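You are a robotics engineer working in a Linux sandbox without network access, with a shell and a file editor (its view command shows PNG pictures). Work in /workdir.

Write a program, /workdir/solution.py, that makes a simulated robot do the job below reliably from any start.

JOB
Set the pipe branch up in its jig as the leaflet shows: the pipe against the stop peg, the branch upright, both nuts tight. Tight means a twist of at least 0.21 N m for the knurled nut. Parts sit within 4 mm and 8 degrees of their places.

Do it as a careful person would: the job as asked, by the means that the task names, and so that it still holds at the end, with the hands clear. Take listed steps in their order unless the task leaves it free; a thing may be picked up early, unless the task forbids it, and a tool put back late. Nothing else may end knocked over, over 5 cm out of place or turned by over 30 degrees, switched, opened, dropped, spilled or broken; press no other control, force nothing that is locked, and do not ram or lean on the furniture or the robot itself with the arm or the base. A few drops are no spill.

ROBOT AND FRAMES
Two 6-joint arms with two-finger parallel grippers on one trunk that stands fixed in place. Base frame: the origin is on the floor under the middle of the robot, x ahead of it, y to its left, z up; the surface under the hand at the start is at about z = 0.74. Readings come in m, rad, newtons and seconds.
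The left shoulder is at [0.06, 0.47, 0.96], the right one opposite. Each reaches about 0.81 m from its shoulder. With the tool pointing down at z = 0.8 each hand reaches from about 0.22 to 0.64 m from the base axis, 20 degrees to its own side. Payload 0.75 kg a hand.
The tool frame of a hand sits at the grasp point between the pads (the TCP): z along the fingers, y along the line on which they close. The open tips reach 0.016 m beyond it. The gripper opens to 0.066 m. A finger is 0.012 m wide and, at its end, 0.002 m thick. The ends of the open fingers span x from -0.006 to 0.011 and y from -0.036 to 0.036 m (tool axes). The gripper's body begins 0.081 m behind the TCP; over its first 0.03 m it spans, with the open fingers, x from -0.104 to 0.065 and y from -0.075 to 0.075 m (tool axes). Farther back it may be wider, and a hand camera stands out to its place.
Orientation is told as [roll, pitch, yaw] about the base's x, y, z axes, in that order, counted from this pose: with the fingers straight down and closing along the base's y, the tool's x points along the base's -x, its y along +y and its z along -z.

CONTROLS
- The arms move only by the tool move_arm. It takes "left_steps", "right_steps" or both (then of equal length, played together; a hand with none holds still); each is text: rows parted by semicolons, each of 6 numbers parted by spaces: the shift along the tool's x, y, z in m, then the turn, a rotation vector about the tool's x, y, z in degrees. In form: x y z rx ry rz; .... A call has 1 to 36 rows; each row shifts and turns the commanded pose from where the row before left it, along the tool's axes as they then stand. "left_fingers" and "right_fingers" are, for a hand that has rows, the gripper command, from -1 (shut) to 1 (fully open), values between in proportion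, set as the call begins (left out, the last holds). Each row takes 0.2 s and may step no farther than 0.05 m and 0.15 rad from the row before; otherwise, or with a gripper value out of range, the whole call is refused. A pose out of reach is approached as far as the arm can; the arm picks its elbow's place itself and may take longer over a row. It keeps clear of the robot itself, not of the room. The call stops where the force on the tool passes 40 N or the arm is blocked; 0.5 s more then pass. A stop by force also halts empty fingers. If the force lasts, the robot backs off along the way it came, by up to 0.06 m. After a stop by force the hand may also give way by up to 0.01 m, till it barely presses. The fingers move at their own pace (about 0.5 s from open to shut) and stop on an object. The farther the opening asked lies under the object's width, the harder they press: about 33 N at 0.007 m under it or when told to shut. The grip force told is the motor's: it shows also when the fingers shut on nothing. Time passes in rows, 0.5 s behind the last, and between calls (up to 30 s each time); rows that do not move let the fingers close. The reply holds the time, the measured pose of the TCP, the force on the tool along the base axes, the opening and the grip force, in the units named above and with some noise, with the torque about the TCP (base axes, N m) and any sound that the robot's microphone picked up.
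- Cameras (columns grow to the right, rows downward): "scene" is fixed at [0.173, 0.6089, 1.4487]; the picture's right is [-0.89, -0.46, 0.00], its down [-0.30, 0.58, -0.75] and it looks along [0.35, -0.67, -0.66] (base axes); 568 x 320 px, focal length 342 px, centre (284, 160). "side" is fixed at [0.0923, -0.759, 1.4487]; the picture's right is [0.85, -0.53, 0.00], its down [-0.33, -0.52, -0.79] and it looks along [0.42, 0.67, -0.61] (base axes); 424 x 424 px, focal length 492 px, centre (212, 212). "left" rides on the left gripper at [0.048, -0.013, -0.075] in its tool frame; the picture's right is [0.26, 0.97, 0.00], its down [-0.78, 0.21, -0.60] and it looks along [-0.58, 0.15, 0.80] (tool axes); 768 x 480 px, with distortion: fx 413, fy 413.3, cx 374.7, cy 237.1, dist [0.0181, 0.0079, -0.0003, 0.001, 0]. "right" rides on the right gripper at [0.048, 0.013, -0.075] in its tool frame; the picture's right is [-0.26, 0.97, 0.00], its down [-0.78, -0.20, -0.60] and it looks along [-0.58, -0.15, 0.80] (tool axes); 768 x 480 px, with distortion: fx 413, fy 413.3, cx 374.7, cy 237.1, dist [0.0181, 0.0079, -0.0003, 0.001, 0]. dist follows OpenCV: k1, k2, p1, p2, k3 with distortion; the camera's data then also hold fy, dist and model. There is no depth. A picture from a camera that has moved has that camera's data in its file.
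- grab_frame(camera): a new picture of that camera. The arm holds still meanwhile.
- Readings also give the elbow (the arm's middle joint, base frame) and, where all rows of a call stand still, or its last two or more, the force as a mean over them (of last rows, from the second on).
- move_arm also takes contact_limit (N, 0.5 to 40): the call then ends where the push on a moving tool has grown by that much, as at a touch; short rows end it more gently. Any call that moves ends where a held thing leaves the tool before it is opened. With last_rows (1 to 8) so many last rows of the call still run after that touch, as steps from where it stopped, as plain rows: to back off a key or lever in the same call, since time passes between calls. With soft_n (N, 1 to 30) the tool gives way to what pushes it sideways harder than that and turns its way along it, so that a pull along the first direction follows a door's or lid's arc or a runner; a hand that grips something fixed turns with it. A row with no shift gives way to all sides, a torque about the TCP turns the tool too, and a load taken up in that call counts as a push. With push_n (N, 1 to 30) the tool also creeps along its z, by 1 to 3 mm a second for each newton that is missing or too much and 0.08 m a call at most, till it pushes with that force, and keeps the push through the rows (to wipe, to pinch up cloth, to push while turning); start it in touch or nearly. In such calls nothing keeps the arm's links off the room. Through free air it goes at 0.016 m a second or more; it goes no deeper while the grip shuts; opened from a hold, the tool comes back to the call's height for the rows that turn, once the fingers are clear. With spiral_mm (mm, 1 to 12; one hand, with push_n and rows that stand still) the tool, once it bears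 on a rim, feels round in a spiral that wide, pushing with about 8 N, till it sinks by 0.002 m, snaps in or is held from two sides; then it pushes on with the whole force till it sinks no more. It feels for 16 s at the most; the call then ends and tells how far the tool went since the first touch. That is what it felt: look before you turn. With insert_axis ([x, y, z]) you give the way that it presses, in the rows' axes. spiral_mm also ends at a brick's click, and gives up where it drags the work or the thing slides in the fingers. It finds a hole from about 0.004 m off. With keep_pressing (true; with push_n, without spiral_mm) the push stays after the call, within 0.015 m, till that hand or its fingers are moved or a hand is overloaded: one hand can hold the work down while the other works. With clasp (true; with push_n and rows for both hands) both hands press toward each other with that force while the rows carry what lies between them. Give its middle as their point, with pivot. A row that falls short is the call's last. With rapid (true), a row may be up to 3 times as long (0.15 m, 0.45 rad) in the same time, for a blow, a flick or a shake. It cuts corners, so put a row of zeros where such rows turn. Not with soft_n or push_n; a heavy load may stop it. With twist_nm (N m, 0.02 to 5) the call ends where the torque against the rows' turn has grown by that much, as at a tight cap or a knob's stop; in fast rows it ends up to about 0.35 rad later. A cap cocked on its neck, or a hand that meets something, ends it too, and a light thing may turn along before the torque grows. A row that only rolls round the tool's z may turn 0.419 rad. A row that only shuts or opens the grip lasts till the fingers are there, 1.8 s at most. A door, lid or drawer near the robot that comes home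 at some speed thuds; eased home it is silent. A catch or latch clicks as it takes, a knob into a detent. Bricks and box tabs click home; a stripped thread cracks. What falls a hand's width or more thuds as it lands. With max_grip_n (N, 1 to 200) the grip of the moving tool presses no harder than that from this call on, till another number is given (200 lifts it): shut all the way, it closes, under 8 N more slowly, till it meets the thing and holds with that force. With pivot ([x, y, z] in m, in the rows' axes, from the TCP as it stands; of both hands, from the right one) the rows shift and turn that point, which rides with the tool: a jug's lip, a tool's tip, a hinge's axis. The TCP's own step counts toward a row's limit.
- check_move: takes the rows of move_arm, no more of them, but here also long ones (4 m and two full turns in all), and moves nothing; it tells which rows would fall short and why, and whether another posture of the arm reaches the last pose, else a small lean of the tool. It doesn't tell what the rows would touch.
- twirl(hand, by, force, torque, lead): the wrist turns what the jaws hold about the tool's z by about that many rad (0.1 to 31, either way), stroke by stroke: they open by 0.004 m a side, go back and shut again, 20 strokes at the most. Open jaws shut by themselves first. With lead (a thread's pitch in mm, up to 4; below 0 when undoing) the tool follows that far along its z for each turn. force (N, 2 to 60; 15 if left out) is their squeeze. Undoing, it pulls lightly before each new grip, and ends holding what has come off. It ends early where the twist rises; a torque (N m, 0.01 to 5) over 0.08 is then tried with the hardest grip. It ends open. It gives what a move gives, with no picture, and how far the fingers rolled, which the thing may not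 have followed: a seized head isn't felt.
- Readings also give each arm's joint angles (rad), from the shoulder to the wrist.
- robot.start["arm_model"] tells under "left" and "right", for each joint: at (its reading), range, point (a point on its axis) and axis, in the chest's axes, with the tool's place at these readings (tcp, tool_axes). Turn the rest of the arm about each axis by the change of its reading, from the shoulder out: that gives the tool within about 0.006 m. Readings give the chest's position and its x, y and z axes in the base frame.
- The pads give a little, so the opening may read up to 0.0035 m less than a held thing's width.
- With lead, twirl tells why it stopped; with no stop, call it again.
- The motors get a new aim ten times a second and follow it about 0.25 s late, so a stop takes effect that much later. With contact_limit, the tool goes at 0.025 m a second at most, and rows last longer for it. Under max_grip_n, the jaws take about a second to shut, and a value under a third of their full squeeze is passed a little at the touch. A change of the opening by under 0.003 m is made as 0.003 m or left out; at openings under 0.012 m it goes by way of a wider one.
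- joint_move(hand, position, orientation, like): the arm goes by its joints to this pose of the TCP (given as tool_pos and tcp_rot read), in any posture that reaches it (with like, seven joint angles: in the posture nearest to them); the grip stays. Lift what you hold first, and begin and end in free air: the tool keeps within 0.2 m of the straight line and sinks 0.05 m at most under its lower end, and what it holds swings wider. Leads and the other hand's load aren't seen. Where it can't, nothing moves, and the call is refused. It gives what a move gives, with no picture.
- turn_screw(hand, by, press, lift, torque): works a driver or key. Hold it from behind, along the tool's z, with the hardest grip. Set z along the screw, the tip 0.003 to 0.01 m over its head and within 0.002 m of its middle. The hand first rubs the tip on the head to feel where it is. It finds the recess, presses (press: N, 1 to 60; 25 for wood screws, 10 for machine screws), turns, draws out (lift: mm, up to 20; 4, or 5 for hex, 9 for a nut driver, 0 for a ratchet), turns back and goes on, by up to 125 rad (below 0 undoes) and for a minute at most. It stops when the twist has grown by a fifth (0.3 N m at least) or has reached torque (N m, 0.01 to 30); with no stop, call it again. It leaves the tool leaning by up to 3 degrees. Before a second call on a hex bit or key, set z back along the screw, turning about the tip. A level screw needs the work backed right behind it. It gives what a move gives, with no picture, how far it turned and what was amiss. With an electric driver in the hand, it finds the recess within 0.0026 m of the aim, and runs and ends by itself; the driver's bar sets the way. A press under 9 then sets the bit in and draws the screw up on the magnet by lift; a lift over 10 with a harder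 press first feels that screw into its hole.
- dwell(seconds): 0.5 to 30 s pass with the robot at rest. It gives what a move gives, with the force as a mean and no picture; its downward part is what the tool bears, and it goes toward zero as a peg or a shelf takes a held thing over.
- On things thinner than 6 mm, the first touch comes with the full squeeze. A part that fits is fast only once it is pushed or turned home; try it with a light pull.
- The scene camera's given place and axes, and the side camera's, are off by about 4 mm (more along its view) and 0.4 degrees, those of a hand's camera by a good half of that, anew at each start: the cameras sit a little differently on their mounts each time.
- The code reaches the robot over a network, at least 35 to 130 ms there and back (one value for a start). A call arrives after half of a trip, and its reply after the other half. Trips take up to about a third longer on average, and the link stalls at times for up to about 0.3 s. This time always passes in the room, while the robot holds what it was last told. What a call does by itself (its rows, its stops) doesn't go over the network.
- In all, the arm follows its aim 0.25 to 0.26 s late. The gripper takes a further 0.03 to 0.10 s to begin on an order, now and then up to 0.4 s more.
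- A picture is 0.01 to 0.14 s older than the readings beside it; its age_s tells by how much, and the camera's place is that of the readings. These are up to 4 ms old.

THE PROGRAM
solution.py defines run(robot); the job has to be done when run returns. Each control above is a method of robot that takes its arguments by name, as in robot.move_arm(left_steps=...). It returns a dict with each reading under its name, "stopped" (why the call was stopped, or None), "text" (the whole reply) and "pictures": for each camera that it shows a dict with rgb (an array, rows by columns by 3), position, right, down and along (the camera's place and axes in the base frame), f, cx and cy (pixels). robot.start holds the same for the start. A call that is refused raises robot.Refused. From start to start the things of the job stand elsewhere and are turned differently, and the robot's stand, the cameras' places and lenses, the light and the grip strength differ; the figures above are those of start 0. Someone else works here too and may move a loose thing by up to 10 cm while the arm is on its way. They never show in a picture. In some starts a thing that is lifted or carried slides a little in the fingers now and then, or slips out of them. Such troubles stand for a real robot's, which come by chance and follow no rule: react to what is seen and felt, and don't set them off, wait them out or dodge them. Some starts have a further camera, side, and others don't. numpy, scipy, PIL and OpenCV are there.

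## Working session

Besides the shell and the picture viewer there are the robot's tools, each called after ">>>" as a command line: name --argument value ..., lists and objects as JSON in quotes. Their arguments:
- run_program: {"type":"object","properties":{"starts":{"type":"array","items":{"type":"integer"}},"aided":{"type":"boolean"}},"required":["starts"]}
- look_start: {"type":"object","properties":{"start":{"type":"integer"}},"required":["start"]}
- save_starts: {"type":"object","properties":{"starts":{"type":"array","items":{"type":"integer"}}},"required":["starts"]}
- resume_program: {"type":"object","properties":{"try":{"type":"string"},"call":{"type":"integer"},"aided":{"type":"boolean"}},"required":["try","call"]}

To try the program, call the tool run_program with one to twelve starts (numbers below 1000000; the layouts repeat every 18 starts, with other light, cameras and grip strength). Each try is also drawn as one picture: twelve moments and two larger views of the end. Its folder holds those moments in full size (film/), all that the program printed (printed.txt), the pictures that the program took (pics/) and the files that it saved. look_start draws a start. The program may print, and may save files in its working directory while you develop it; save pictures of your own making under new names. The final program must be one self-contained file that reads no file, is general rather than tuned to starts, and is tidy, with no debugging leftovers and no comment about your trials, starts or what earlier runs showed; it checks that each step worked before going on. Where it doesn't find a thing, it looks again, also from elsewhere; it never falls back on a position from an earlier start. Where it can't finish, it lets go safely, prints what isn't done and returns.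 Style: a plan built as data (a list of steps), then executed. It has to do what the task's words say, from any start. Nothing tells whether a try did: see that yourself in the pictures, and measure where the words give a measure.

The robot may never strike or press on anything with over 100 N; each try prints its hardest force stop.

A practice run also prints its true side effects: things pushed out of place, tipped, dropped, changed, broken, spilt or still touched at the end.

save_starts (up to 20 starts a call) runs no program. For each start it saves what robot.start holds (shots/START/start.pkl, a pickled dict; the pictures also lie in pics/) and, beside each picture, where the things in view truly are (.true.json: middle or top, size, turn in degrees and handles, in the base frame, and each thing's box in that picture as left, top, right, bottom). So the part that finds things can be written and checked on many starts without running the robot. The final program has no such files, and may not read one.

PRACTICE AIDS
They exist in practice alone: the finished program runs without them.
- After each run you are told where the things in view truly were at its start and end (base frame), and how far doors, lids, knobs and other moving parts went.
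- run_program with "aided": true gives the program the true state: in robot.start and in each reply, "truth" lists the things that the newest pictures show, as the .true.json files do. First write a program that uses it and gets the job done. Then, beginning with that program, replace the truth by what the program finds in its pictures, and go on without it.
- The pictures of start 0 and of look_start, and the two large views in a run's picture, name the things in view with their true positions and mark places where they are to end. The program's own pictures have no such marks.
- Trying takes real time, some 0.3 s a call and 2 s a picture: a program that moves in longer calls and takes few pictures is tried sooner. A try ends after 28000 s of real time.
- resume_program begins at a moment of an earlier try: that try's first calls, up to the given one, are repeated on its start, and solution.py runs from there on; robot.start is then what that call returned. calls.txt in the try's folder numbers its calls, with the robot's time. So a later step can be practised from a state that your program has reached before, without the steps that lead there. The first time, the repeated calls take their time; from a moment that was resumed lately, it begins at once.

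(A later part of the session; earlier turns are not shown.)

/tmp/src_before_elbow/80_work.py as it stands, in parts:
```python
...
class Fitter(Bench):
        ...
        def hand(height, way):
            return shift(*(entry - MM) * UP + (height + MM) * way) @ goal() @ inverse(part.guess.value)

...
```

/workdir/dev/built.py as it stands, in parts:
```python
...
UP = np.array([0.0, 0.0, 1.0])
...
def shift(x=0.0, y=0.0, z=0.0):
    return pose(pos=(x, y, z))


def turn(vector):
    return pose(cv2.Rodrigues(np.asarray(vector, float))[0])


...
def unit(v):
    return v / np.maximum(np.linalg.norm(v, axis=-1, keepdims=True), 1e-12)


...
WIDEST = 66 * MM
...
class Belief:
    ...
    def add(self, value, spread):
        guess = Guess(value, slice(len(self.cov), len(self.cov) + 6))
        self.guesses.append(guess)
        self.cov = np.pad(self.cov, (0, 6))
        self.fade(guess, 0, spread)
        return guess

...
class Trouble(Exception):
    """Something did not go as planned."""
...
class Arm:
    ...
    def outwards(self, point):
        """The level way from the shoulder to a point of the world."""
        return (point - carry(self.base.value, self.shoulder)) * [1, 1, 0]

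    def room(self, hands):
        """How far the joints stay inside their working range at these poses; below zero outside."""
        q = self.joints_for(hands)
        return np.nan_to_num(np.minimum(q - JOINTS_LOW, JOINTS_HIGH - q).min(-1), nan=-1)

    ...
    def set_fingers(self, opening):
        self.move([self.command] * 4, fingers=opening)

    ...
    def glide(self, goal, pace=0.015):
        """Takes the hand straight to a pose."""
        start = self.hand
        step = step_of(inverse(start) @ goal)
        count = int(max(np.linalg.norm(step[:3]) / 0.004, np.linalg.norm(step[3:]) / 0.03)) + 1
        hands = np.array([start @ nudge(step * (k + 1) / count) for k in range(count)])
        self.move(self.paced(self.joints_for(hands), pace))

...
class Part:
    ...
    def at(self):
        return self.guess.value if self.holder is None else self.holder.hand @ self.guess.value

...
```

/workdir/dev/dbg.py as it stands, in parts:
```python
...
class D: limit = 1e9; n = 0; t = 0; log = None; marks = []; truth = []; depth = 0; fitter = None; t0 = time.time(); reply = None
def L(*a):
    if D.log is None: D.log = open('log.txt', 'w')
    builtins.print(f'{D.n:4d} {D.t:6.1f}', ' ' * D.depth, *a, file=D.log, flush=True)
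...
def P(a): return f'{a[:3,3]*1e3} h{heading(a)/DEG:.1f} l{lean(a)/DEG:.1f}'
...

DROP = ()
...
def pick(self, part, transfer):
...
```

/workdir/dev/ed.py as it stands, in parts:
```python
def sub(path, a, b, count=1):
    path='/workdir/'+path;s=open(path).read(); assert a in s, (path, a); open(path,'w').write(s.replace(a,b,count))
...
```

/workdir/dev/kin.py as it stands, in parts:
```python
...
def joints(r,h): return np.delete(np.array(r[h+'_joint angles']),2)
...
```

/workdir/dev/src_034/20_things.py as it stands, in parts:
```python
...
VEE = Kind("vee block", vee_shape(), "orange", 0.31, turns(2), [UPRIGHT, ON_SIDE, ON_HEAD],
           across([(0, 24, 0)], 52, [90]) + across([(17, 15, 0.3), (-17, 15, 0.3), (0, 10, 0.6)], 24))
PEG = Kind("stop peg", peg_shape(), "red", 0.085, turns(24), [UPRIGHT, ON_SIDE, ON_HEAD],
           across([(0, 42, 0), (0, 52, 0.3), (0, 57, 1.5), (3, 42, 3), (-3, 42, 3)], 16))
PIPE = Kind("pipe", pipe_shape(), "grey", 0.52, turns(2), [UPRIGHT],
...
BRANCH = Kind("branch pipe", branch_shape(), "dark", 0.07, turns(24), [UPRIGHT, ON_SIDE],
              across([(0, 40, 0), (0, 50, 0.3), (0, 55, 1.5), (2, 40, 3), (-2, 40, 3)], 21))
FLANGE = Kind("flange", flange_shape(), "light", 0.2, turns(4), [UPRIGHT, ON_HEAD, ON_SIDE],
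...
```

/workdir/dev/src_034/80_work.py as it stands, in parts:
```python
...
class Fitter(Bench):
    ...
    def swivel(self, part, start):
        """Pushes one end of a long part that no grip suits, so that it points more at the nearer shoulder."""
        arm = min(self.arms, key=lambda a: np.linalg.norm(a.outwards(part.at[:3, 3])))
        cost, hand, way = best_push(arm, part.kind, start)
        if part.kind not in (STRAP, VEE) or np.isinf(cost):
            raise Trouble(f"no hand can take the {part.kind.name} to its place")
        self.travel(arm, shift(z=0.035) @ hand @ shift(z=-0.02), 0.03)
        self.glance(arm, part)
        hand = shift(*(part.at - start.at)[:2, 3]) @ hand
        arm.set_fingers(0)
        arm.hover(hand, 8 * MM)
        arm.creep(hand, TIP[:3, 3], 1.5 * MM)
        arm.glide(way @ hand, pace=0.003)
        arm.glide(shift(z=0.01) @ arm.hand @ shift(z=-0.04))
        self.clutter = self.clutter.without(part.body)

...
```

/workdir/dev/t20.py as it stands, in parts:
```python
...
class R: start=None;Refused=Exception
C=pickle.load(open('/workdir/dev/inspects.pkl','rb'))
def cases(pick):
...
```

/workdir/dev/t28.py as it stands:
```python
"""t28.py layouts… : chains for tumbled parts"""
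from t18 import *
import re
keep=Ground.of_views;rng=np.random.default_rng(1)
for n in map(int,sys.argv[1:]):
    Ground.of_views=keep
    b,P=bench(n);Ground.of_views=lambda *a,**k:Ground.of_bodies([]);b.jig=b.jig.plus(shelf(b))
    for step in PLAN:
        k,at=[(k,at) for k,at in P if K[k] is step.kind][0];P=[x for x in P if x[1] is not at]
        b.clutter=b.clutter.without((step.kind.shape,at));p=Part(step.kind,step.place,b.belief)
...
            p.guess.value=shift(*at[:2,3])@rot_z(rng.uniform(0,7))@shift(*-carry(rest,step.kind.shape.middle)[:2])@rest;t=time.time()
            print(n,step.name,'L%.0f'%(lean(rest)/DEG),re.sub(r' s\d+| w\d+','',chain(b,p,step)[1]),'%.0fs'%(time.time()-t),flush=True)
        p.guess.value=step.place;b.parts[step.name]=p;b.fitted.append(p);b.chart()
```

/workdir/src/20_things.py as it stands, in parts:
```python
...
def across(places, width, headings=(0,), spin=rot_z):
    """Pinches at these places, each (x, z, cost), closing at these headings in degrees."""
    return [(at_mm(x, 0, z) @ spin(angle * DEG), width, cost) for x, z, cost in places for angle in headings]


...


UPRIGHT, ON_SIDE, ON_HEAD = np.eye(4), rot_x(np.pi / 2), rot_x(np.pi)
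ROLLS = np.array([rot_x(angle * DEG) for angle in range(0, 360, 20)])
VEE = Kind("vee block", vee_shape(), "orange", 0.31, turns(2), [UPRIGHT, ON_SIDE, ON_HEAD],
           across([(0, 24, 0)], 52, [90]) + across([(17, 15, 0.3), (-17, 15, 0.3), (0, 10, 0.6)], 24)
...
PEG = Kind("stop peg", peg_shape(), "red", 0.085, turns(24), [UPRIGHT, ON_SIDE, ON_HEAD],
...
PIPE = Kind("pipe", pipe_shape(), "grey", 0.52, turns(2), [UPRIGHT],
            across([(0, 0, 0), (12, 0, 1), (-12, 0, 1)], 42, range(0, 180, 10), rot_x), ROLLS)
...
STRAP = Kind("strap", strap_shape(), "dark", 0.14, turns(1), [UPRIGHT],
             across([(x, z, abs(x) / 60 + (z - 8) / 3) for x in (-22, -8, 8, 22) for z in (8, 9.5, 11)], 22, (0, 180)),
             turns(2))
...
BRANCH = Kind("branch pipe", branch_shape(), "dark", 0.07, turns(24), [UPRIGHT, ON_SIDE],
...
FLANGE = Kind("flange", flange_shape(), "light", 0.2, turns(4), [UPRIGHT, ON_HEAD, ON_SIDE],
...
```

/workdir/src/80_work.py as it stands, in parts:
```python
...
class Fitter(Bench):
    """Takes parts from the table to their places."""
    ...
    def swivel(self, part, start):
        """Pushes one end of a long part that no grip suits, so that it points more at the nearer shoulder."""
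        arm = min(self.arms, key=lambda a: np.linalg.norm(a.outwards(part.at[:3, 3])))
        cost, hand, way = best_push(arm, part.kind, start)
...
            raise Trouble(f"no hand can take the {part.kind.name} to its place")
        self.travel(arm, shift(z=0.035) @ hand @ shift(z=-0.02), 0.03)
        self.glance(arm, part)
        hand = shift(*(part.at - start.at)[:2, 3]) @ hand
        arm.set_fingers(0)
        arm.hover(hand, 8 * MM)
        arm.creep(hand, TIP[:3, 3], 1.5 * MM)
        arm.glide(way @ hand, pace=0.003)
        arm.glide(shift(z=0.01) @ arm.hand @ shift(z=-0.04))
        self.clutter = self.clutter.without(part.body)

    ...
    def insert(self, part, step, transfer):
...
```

```bash
cd /workdir; export OMP_NUM_THREADS=1
cat > /tmp/e.py <<'EOF'
import sys; sys.path.insert(0,'/workdir/dev')
from ed import *
T='src/20_things.py'
sub(T,'''(0, 10, 0.6)], 24))''','''(0, 10, 0.6)], 24)
           + endwise(24, 17, 34))''')
sub(T,'''(-3, 42, 3)], 16))''','''(-3, 42, 3)], 16) + endwise(0, 31, 62))''')
sub(T,'''(-2, 40, 3)], 21))''','''(-2, 40, 3)], 21) + endwise(0, 30, 60))''')
sub(T,'''UPRIGHT, ON_SIDE, ON_HEAD = ''','''def endwise(x, z, width):
    """Pinches from head to foot, a last resort for a part that has fallen over."""
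    return across([(x, z, 8)], width, (90, -90), rot_x)


UPRIGHT, ON_SIDE, ON_HEAD = ''')
sub('src/80_work.py','if part.kind not in (STRAP, VEE) or np.isinf(cost):','if part.kind not in (STRAP, VEE) or abs(start.at[2, 2]) < 0.9 or np.isinf(cost):')
open('/workdir/dev/dbg.py','a').write('''
DROP = ()
D.dropped = set()
_pick = Fitter.pick
def pick(self, part, transfer):
    _pick(self, part, transfer)
    if part not in D.dropped and part.kind.name in DROP:
        D.dropped.add(part); arm = transfer.arm
        rng = np.random.default_rng(int(abs(arm.joints.sum()) * 1e5))
        for _ in range(30):
            goal = shift(*-0.03 * unit(arm.outwards(arm.hand[:3, 3])) + 0.07 * UP) @ arm.hand @ turn(rng.normal(size=3) * (0.1 if part.kind is PIPE else 0.4))
            if arm.room(goal) > 0.05: break
        else: goal = shift(z=0.03) @ arm.hand
        arm.glide(goal); arm.set_fingers(WIDEST); L('SOUND DROPPED at', P(part.at))
        raise Trouble('dropped on purpose')
Fitter.pick = pick
''')
EOF
python /tmp/e.py; python dev/mk.py dev/dbg.py; cd dev; sed -i 's/for rest in step.kind.rests\[1:\]:/for rest in [r for r in step.kind.rests[1:] if step.kind.name in os.environ.get("K",step.kind.name)]:/' t28.py; K="vee block,stop peg,branch pipe" python t28.py 0 3 4 13 | grep -v "L180  NONE" | cut -c1-170
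```

```text
2390 lines
0 right vee block L90  NONE 2s
0 left vee block L90  [r c22 t8 r-0 > t8 r-0 L90] [l c11 t45 r0 > t45 r0 L0] [l c3 t22 r0 > t22 r0] 4s
0 stop peg L90  [l c17 t0 r-0 > t0 r-0 L90] [r c8 t52 r0 > t38 r0] 14s
0 stop peg L180  [l c24 t52 r0 > t38 r0 L90] [r c8 t52 r0 > t38 r0] 13s
0 branch pipe L90  NONE 5s
3 right vee block L90  [r c15 t38 r-0 > t52 r0 L0] [r c2 t15 r0 > t15 r0] 2s
3 left vee block L90  [r c38 t30 r-0 > t30 r-0 L90] [r c18 t45 r0 > t45 r0 L0] [l c3 t15 r0 > t15 r0] 4s
3 stop peg L90  [l c24 t45 r0 > t45 r0 L0] [r c0 t0 r0 > t0 r0] 5s
3 stop peg L180  [l c32 t38 r-0 > t52 r-0 L90] [r c8 t38 r-0 > t52 r0] 12s
3 branch pipe L90  [l c12 t0 r0 > t0 r0 L90] [l c3 t38 r0 > t52 r0] 6s
4 right vee block L90  NONE 2s
4 left vee block L90  [r c25 t8 r-0 > t8 r-0 L90] [r c13 t45 r-0 > t45 r0 L0] [l c1 t15 r0 > t15 r0] 3s
4 stop peg L90  [l c20 t0 r0 > t0 r0 L90] [r c9 t38 r0 > t52 r0] 13s
4 stop peg L180  [l c30 t45 r-0 > t45 r-0 L90] [r c13 t45 r0 > t45 r0] 12s
4 branch pipe L90  NONE 6s
13 right vee block L90  [r c20 t8 r-0 > t8 r-0 L90] [r c9 t38 r-0 > t52 r0 L0] [r c1 t8 r0 > t8 r0] 4s
13 left vee block L90  [r c24 t8 r-0 > t8 r-0 L90] [r c11 t38 r-0 > t52 r0 L0] [l c2 t15 r0 > t15 r0] 4s
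13 stop peg L90  [l c12 t38 r-0 > t52 r0 L0] [r c0 t7 r0 > t7 r0] 7s
13 stop peg L180  [l c25 t45 r-0 > t45 r-0 L90] [r c8 t45 r-0 > t45 r0] 15s
13 branch pipe L90  [l c13 t8 r0 > t7 r0 L90] [r c3 t38 r0 > t52 r0] 7s
```

```bash
cd /workdir; wc -l src/*; ls runs | tail -15
```

```text
   101 src/00_head.py
   181 src/10_shapes.py
    48 src/18_hand.py
   150 src/20_things.py
    64 src/25_belief.py
   205 src/30_vision.py
   327 src/40_arm.py
    88 src/45_view.py
   175 src/50_search.py
   121 src/60_plan.py
   294 src/70_bench.py
   412 src/80_work.py
    59 src/90_run.py
  2225 total
033_start3
033_start6
033_start7
034_start22
034_start24
034_start28
034_start29
034_start30
034_start32
035_start22
035_start24
035_start28
035_start29
035_start30
035_start32
```

```bash
cd /workdir; cat src/00_head.py src/10_shapes.py src/18_hand.py src/20_things.py
```

```text
"""Set the pipe branch up in its jig.

Lengths are in metres (drawings in millimetres), angles in radians, poses are
4 x 4 matrices in the base frame unless a name says otherwise.
"""
from contextlib import suppress
from dataclasses import dataclass
from functools import cached_property, partial
from itertools import product, takewhile

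import cv2
import numpy as np
from scipy.spatial import ConvexHull
from scipy.spatial.transform import Rotation

MM = 0.001
DEG = np.pi / 180
UP = np.array([0.0, 0.0, 1.0])


# ---------------------------------------------------------------- poses

def pose(rot=None, pos=(0, 0, 0)):
    out = np.eye(4)
    if rot is not None:
        out[:3, :3] = rot
    out[:3, 3] = pos
    return out


def shift(x=0.0, y=0.0, z=0.0):
    return pose(pos=(x, y, z))


def turn(vector):
    return pose(cv2.Rodrigues(np.asarray(vector, float))[0])


def rot_x(angle):
    return turn((angle, 0, 0))


def rot_y(angle):
    return turn((0, angle, 0))


def rot_z(angle):
    return turn((0, 0, angle))


def about(point, angle):
    """A turn about the upright through a point."""
    return shift(*point) @ rot_z(angle) @ shift(*-point)


def inverse(a):
    return pose(a[:3, :3].T, -a[:3, :3].T @ a[:3, 3])


def carry(a, points):
    return np.asarray(points, float) @ a[:3, :3].T + a[:3, 3]


def nudge(step):
    """The pose of a small step: three shifts, then a rotation vector."""
    return shift(*step[:3]) @ turn(step[3:])


def step_of(a):
    return np.r_[a[:3, 3], Rotation.from_matrix(a[:3, :3]).as_rotvec()]


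def adjoint(a):
    """Takes a small step in the frame a to the same motion in a's parent frame."""
    out = np.zeros((6, 6))
    out[:3, :3] = out[3:, 3:] = a[:3, :3]
    out[:3, 3:] = np.cross(a[:3, 3], a[:3, :3].T).T
    return out


def some(points, count):
    """At most so many of the points, always the same ones."""
    return np.random.default_rng(0).permutation(points)[:count]


def unit(v):
    return v / np.maximum(np.linalg.norm(v, axis=-1, keepdims=True), 1e-12)


def wrap(angle, period=2 * np.pi):
    return (angle + period / 2) % period - period / 2


def lean(a):
    """How far the z axis of a pose leans from the vertical."""
    return np.arccos(np.clip(a[2, 2], -1, 1))


def heading(a):
    return np.arctan2(a[1, 0] - a[0, 1], a[0, 0] + a[1, 1])


# ---------------------------------------------------------------- solids

def polygon_distance(corners, points):
    """Signed distance of plane points from a polygon, below zero inside."""
    a, side = corners, np.roll(corners, -1, 0) - corners
    dx, dy = points[:, :1] - a[:, 0], points[:, 1:] - a[:, 1]
    t = np.clip((dx * side[:, 0] + dy * side[:, 1]) / (side ** 2).sum(1), 0, 1)
    gap = np.hypot(dx - t * side[:, 0], dy - t * side[:, 1]).min(1)
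    crossed = ((dy >= 0) != (dy >= side[:, 1])) & ((dx * side[:, 1] < dy * side[:, 0]) == (side[:, 1] > 0))
    return np.where(crossed.sum(1) % 2 == 1, -gap, gap)


def line_points(a, b):
    count = int(np.linalg.norm(b - a) / MM + 0.63) + 1
    return a + np.outer((np.arange(count) + 0.5) / count, b - a), np.tile(unit(b - a), (count, 1))


def loop_points(place, radius):
    """Points and tangents of the closed curve place(angle)."""
    count = int(2 * np.pi * radius / (0.7 * MM)) + 6
    angle = np.arange(count) * 2 * np.pi / count
    return place(angle), unit(place(angle + 0.01) - place(angle - 0.01))


def ring_points(radius, z):
    return loop_points(lambda a: np.c_[radius * np.cos(a), radius * np.sin(a), z + 0 * a], radius)


class Lathe:
    """A profile of (radius, height) corners, listed anticlockwise, turned about z."""

    def __init__(self, profile, at=np.eye(4), rings=None):
        self.profile, self.at = np.array(profile, float) * MM, at
        self.rings = range(len(profile)) if rings is None else rings
        radius, z = self.profile[:, 0].max(), self.profile[:, 1]
        self.box = np.array([[-radius, -radius, z.min()], [radius, radius, z.max()]])
        self.section = self.profile.copy()
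        self.section[self.profile[:, 0] == 0, 0] = -radius

    def distance(self, p):
        return polygon_distance(self.section, np.c_[np.hypot(p[:, 0], p[:, 1]), p[:, 2]])

    def creases(self):
        return [ring_points(*self.profile[k]) for k in self.rings if self.profile[k, 0] > 0]

    def outlines(self, eye):
        out = []
        for (r0, z0), (r1, z1) in zip(self.profile, np.roll(self.profile, -1, 0)):
            if z1 - z0 < 1.9 * MM or r0 == 0:
                continue
            cosine = (r0 + (r1 - r0) * (eye[2] - z0) / (z1 - z0)) / max(np.hypot(eye[0], eye[1]), 1e-9)
            if abs(cosine) < 0.95:
                for angle in np.arctan2(eye[1], eye[0]) + np.arccos(cosine) * np.array([-1, 1]):
                    way = np.array([np.cos(angle), np.sin(angle), 0])
                    out.append(line_points(r0 * way + z0 * UP, r1 * way + z1 * UP))
        return out


class Prism:
    """A polygon in x and z, drawn out along y to both sides."""

    def __init__(self, corners, thickness, at=np.eye(4)):
        self.corners, self.half, self.at = np.array(corners, float) * MM, thickness * MM / 2, at
        self.box = np.insert([self.corners.min(0), self.corners.max(0)], 1, [-self.half, self.half], axis=1)

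    def distance(self, p):
        flat, deep = polygon_distance(self.corners, p[:, ::2]), np.abs(p[:, 1]) - self.half
        return np.minimum(np.maximum(flat, deep), 0) + np.hypot(np.maximum(flat, 0), np.maximum(deep, 0))

    def creases(self):
        near, far = (np.insert(self.corners, 1, y, axis=1) for y in (-self.half, self.half))
        pairs = ((near, np.roll(near, -1, 0)), (far, np.roll(far, -1, 0)), (near, far))
        return [line_points(a, b) for starts, ends in pairs for a, b in zip(starts, ends)]

    def outlines(self, eye):
        return []


class Hull:
    """The convex hull of some corners; only the listed pairs of them count as edges."""

    def __init__(self, corners, edges=(), at=np.eye(4)):
        self.corners, self.edges, self.at = np.array(corners, float) * MM, edges, at
        self.faces = np.unique(ConvexHull(self.corners).equations.round(7), axis=0)
        self.box = np.array([self.corners.min(0), self.corners.max(0)])

    def distance(self, p):
        return (p @ self.faces[:, :3].T + self.faces[:, 3]).max(1)

    def creases(self):
        return [line_points(self.corners[a], self.corners[b]) for a, b in self.edges]

    def outlines(self, eye):
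        return []


def at_mm(x=0.0, y=0.0, z=0.0):
    return shift(x * MM, y * MM, z * MM)


def rod(radius, low, high, at=np.eye(4), rings=None):
    return Lathe([(0, low), (radius, low), (radius, high), (0, high)], at, rings)


def brick(x0, x1, y0, y1, z0, z1):
    return Prism([(x0, z0), (x1, z0), (x1, z1), (x0, z1)], y1 - y0, at_mm(y=(y0 + y1) / 2))


class Shape:
    """Solids less their bores, with the edges by which a camera knows them, true to within the roughness."""

    def __init__(self, solids, bores=(), curves=(), roughness=0.15, outlined=True):
        self.solids, self.bores, self.roughness, self.outlined = solids, bores, roughness * MM, outlined
        self.creases = list(curves) + [(carry(s.at, p), t @ s.at[:3, :3].T)
                                       for s in (*solids, *bores) for p, t in s.creases()]
        corners = np.vstack([carry(s.at, list(product(*s.box.T))) for s in solids])
        self.box = np.array([corners.min(0), corners.max(0)])
        self.corners = np.array(list(product(*self.box.T)))
        self.middle = self.box.mean(0)
        self.radius = np.linalg.norm(self.box[1] - self.middle)

    def bored(self, p):
        """How deep points lie in a bore."""
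        depth = np.full(len(p), -np.inf)
        for bore in self.bores:
            local = carry(inverse(bore.at), p)
            near = ((local > bore.box[0] - MM) & (local < bore.box[1] + MM)).all(1)
            if near.any():
                inside = bore.box[1, 0] - np.hypot(local[near, 0], local[near, 1])
                depth[near] = np.maximum(depth[near], inside)
        return depth

    def distance(self, p):
        whole = np.min([s.distance(carry(inverse(s.at), p)) for s in self.solids], axis=0)
        return np.maximum(whole, self.bored(p))

    def lattice(self, step, margin=0.0):
        """Points on a grid through the shape's box, and their distances from the shape."""
        low, high = self.box[0] - margin, self.box[1] + margin
        axes = [np.linspace(a, b, int((b - a) / step) + 2) for a, b in zip(low, high)]
        points = np.stack(np.meshgrid(*axes), -1).reshape(-1, 3)
        return points, np.concatenate([self.distance(p) for p in np.array_split(points, len(points) // 20000 + 1)])

    @cached_property
    def skin(self):
        points, distance = self.lattice(2 * MM)
        return points[(distance < 0.3 * MM) & (distance > -2 * MM)]

    @cached_property
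    def halo(self):
        points, distance = self.lattice(4 * MM, 12 * MM)
        return points[(distance > 7 * MM) & (distance < 12 * MM)]

    def edges(self, eye):
        """Points, tangents and the number of the edge that each belongs to."""
        edges = self.creases + [(carry(s.at, p), t @ s.at[:3, :3].T) for s in self.solids if self.outlined
                                for p, t in s.outlines(carry(inverse(s.at), eye))]
        number = np.concatenate([np.full(len(p), k) for k, (p, _) in enumerate(edges)])
        return np.vstack([p for p, _ in edges]), np.vstack([t for _, t in edges]), number

    def hides(self, points, eye):
        """Which points the shape hides from the eye."""
        hidden = np.zeros(len(points), bool)
        share = np.r_[0.01, 0.03, np.linspace(0.06, 0.97, 12)]
        for solid in self.solids:
            back = inverse(solid.at)
            start = carry(back, points)
            way = carry(back, eye) - start + 1e-12
            low, high = (solid.box[0] - start) / way, (solid.box[1] - start) / way
            enter = np.maximum(np.minimum(low, high).max(1), 0)
            leave = np.minimum(np.maximum(low, high).min(1), 1)
            rays = np.flatnonzero((leave > enter + 0.002) & ~hidden)
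            if len(rays):
                t = enter[rays, None] + (leave - enter)[rays, None] * share
                probe = (start[rays, None] + t[..., None] * way[rays, None]).reshape(-1, 3)
                inside = solid.distance(probe) < -0.12 * MM
                if self.bores and inside.any():
                    inside[inside] = self.bored(carry(solid.at, probe[inside])) < -0.12 * MM
                hidden[rays] = inside.reshape(t.shape).any(1)
        return hidden


# ---------------------------------------------------------------- the hand

WIDEST = 66 * MM
PINCH = at_mm(3.0, 0, 9.5)      # the middle of what the pads grip, in the tool frame
TIP = at_mm(4.2, 0, 15.8)       # the end of the shut fingers


def finger_tips(opening):
    """The ends of both fingers, with the edges that the hand's camera sees sharply."""
    corners = [(9.2, 0, 15.8), (-0.8, 0, 15.8), (9.2, 1.7, 15.8), (-0.8, 1.7, 15.8),
               (17, 4.4, -25), (17, 20.7, -25), (-15.2, 4, -25), (-15.2, 20.7, -25)]
    return Shape([Hull([(x, side * (y + opening / MM / 2 - 0.1), z) for x, y, z in corners],
                       [(0, 1), (0, 4), (2, 5), (1, 6)]) for side in (1, -1)])


def finger_hulls(opening):
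    """Convex solids that together enclose both fingers."""
    wedge = [(x, y, 15.8) for x in (9.2, -0.8) for y in (0, 1.7)] + list(product((19.9, -20.5), (5.7, 27.7), [-40]))
    knuckle = [(18.3 + 10.3 * np.cos(a), y, -49.6 + 10.3 * np.sin(a))
               for a in np.arange(12) * np.pi / 6 for y in (5.8, 26)]
    root = list(product((-26, 21), (6, 26), (-40, -80)))
    return [Hull([(x, side * (y + opening / MM / 2), z) for x, y, z in corners])
            for side in (1, -1) for corners in (wedge, knuckle, root)]


def box_points(xs, ys, zs, step):
    points, distance = Shape([brick(*xs, *ys, *zs)]).lattice(step * MM)
    return points[distance > -0.1 * MM]


def finger_points(opening):
    """Points on the ends of both fingers."""
    points = []
    for back in (0, 4, 8, 14, 20, 28, 36, 46, 56, 66, 78):
        share = min(back / 56, 1)
        for x, y, side in product(np.linspace(-4 - 17 * share, 9.5 + 17 * share, 3 + back // 14),
                                  (5 * share, 2 + 26 * share), (1, -1)):
            points.append((x, side * (y + opening / MM / 2), 16 - back))
    return np.array(points) * MM


# The gripper's rail, camera, bracket and wrist.
HAND_POINTS = np.vstack([box_points((-31, 28), (-75, 75), (-105, -77), 19),
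                         box_points((28, 66), (-36, 36), (-105, -70), 18),
                         box_points((-104, -50), (-22, 22), (-135, -88), 23),
                         box_points((-35, 35), (-35, 35), (-200, -130), 35)])


# ---------------------------------------------------------------- the jig and its parts
# The world frame lies on the table under the middle of the clamped pipe, with the pipe along y.

PLATE_TOP = 16
DOWEL_X, DOWEL_Y = 36.15, 98
STUD_X, STUD_Y, STUD_TOP = 36.15, 60, PLATE_TOP + 91.1
HEEL_X, HEEL_TOP = 68.1, PLATE_TOP + 62.4
PEG_Y = -128.55
PIPE_RADIUS = 21.2
PIPE_AXIS = PLATE_TOP + 41.9


def jig_shape():
    def on_plate(x, y):
        return at_mm(x, y, PLATE_TOP)

    solids = [brick(-58, 85.8, -154.9, 154.9, 0, PLATE_TOP)]
    dowel = [(0, 0), (3.8, 0), (3.8, 11.7), (2.65, 15.1), (0, 15.1)]
    stud = [(0, 0), (3.8, 0), (3.8, 89.5), (3.1, 91.1), (0, 91.1)]
    heel = [(0, 0), (7.85, 0), (7.85, 62.3), (3, 62.3), (3, 73.7), (1.5, 76), (0, 76)]
    for end in (-1, 1):
        solids += [Lathe(stud, on_plate(STUD_X, end * STUD_Y), rings=[1, 3]),
                   Lathe(heel, on_plate(HEEL_X, end * STUD_Y), rings=[1, 2, 5])]
        for side in (-1, 1):
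            solids += [Lathe(dowel, on_plate(side * DOWEL_X, end * DOWEL_Y), rings=[1, 3]),
                       rod(5.2, 0, 1.3, on_plate(13.9 + side * 59.9, end * 142.9), rings=[2])]
    return Shape(solids, [rod(5.9, 0, PLATE_TOP, at_mm(y=PEG_Y), rings=[2])])


def vee_shape():
    half = [(46.1, 0), (46.1, 9.7), (26.15, 9.7), (26.15, 34), (22.1, 34)]
    outline = half + [(0, 11.9)] + [(-x, z) for x, z in half[::-1]]
    return Shape([Prism(outline, 24)], [rod(4.3, 0, 9.7, at_mm(x)) for x in (-DOWEL_X, DOWEL_X)])


def strap_shape():
    return Shape([brick(-45.2, 45.2, -10.9, 10.9, 0, 9.7)],
                 [rod(4.55, 0, 9.7, at_mm(2.5)), rod(3.5, 0, 9.7, at_mm(34.4))])


def cut_curve(radius, pipe_radius, pipe_axis):
    """Where an upright cylinder meets the top of a pipe that lies along x at that height."""
    r, big = radius * MM, pipe_radius * MM
    return loop_points(lambda a: np.c_[r * np.cos(a), r * np.sin(a),
                                       pipe_axis * MM + np.sqrt(big ** 2 - (r * np.sin(a)) ** 2)], r)


ALONG_X = rot_y(np.pi / 2)
PIPE_HOLE = Shape([rod(PIPE_RADIUS, -120, 120, ALONG_X, rings=[])], curves=[cut_curve(10, PIPE_RADIUS, 0)],
                  outlined=False)


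def pipe_shape():
    mouths = [ring_points(19 * MM, end * 120 * MM) for end in (-1, 1)]
    curves = [(carry(ALONG_X, p), carry(ALONG_X, t)) for p, t in mouths] + PIPE_HOLE.creases
    return Shape([rod(PIPE_RADIUS, -120, 120, ALONG_X)], curves=curves)


def saddle_shape():
    profile = [(7.9, 0), (16.9, 0), (16.9, 29.3), (16.2, 30), (11.55, 30), (10.85, 29.3), (10.85, 16.3), (7.9, 16.3)]
    mouth = rod(21.6, -20, 20, at_mm(z=-13.75) @ ALONG_X, rings=[])
    return Shape([Lathe(profile, rings=[2, 5, 7])], [mouth], [cut_curve(16.9, 21.8, -13.75)])


def flange_shape():
    profile = [(10.9, 0), (16, 0), (16, 8), (28.85, 8), (28.85, 18), (7.8, 18), (7.8, 12), (10.9, 12)]
    return Shape([Lathe(profile)], [rod(2.8, 8, 18, rot_z(a * DEG) @ at_mm(22.25)) for a in (45, 135, 225, 315)])


def peg_shape():
    profile = [(0, 0), (4.2, 0), (5.8, 1.6), (5.8, 14.2), (7.96, 14.2), (7.96, 61), (7.06, 61.9), (0, 61.9)]
    return Shape([Lathe(profile, rings=[1, 2, 4, 6])])


def branch_shape():
    profile = [(7.9, 0), (9.3, 0), (10.5, 1.3), (10.5, 58.7), (9.3, 60), (7.9, 60)]
    return Shape([Lathe(profile, rings=[0, 2, 3, 4, 5])])


def nut_shape():
    profile = [(4.22, 0), (7.7, 0), (7.7, 6.25), (15.05, 6.25), (15.05, 15.3), (14.05, 16.15), (4.22, 16.15)]
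    return Shape([Lathe(profile, rings=[0, 1, 2, 3, 5, 6])], roughness=0.3)


JIG = jig_shape()


def turns(count):
    return np.array([rot_z(2 * np.pi * k / count) for k in range(count)])


class Kind:
    """A kind of part, with its mass in kg.

    twins: the turns that leave it as it was; lookalikes: those that change only its details.
    rests: the ways in which it can lie, the usual one first.
    pinches: (frame whose y is the closing line, width in mm, cost), one for each set of twins.
    """

    def __init__(self, name, shape, tint, mass, twins, rests, pinches, lookalikes=turns(1)):
        self.name, self.shape, self.tint, self.mass = name, shape, tint, mass
        self.twins, self.lookalikes, self.round = twins, lookalikes, len(twins) > 12
        self.rests = [shift(z=-carry(r, shape.skin)[:, 2].min()) @ r for r in rests]
        ways = [rot_y(angle) @ inverse(PINCH) for angle in np.arange(0, 360, 7.5) * DEG]
        grips = [(frame @ way, width * MM, cost) for frame, width, cost in pinches for way in ways
                 if shape.distance(carry(frame @ way, HAND_POINTS)).min() > 12 * MM
                 and shape.distance(carry(frame @ way, finger_points((width + 3) * MM))).min() > 0]
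        self.grips, self.widths, self.costs = (np.array(column) for column in zip(*grips))

    def misfit(self, a, b):
        """The distance and the angle between two poses, twins counting as the same."""
        distance = np.linalg.norm(carry(a, self.shape.middle) - carry(b, self.shape.middle))
        between = inverse(a) @ b @ self.twins
        cosine = between[:, 2, 2] if self.round else (np.trace(between, axis1=1, axis2=2) - 2) / 2
        return distance, np.arccos(np.clip(cosine.max(), -1, 1))


def across(places, width, headings=(0,), spin=rot_z):
    """Pinches at these places, each (x, z, cost), closing at these headings in degrees."""
    return [(at_mm(x, 0, z) @ spin(angle * DEG), width, cost) for x, z, cost in places for angle in headings]


def endwise(x, z, width):
    """Pinches from head to foot, a last resort for a part that has fallen over."""
    return across([(x, z, 8)], width, (90, -90), rot_x)


UPRIGHT, ON_SIDE, ON_HEAD = np.eye(4), rot_x(np.pi / 2), rot_x(np.pi)
ROLLS = np.array([rot_x(angle * DEG) for angle in range(0, 360, 20)])

VEE = Kind("vee block", vee_shape(), "orange", 0.31, turns(2), [UPRIGHT, ON_SIDE, ON_HEAD],
           across([(0, 24, 0)], 52, [90]) + across([(17, 15, 0.3), (-17, 15, 0.3), (0, 10, 0.6)], 24)
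           + endwise(24, 17, 34))
PEG = Kind("stop peg", peg_shape(), "red", 0.085, turns(24), [UPRIGHT, ON_SIDE, ON_HEAD],
           across([(0, 42, 0), (0, 52, 0.3), (0, 57, 1.5), (3, 42, 3), (-3, 42, 3)], 16) + endwise(0, 31, 62))
PIPE = Kind("pipe", pipe_shape(), "grey", 0.52, turns(2), [UPRIGHT],
            across([(0, 0, 0), (12, 0, 1), (-12, 0, 1)], 42, range(0, 180, 10), rot_x), ROLLS)
SADDLE = Kind("saddle", saddle_shape(), "dark", 0.1, turns(2), [UPRIGHT, ON_SIDE, ON_HEAD],
              across([(0, 18.5, 0), (0, 22.5, 0.5)], 34, range(0, 180, 15)), turns(12)[:6])
STRAP = Kind("strap", strap_shape(), "dark", 0.14, turns(1), [UPRIGHT],
             across([(x, z, abs(x) / 60 + (z - 8) / 3) for x in (-22, -8, 8, 22) for z in (8, 9.5, 11)], 22, (0, 180)),
             turns(2))
NUT = Kind("nut", nut_shape(), "brass", 0.06, turns(24), [UPRIGHT, ON_HEAD, ON_SIDE],
           across([(0, 11, 0.3), (0, 13, 0), (0, 4.8, 3)], 30))
BRANCH = Kind("branch pipe", branch_shape(), "dark", 0.07, turns(24), [UPRIGHT, ON_SIDE],
              across([(0, 40, 0), (0, 50, 0.3), (0, 55, 1.5), (2, 40, 3), (-2, 40, 3)], 21) + endwise(0, 30, 60))
FLANGE = Kind("flange", flange_shape(), "light", 0.2, turns(4), [UPRIGHT, ON_HEAD, ON_SIDE],
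              across([(0, 13, 0), (0, 15, 0.4), (0, 6.8, 3)], 58, range(0, 90, 15)), turns(24)[:6])
```

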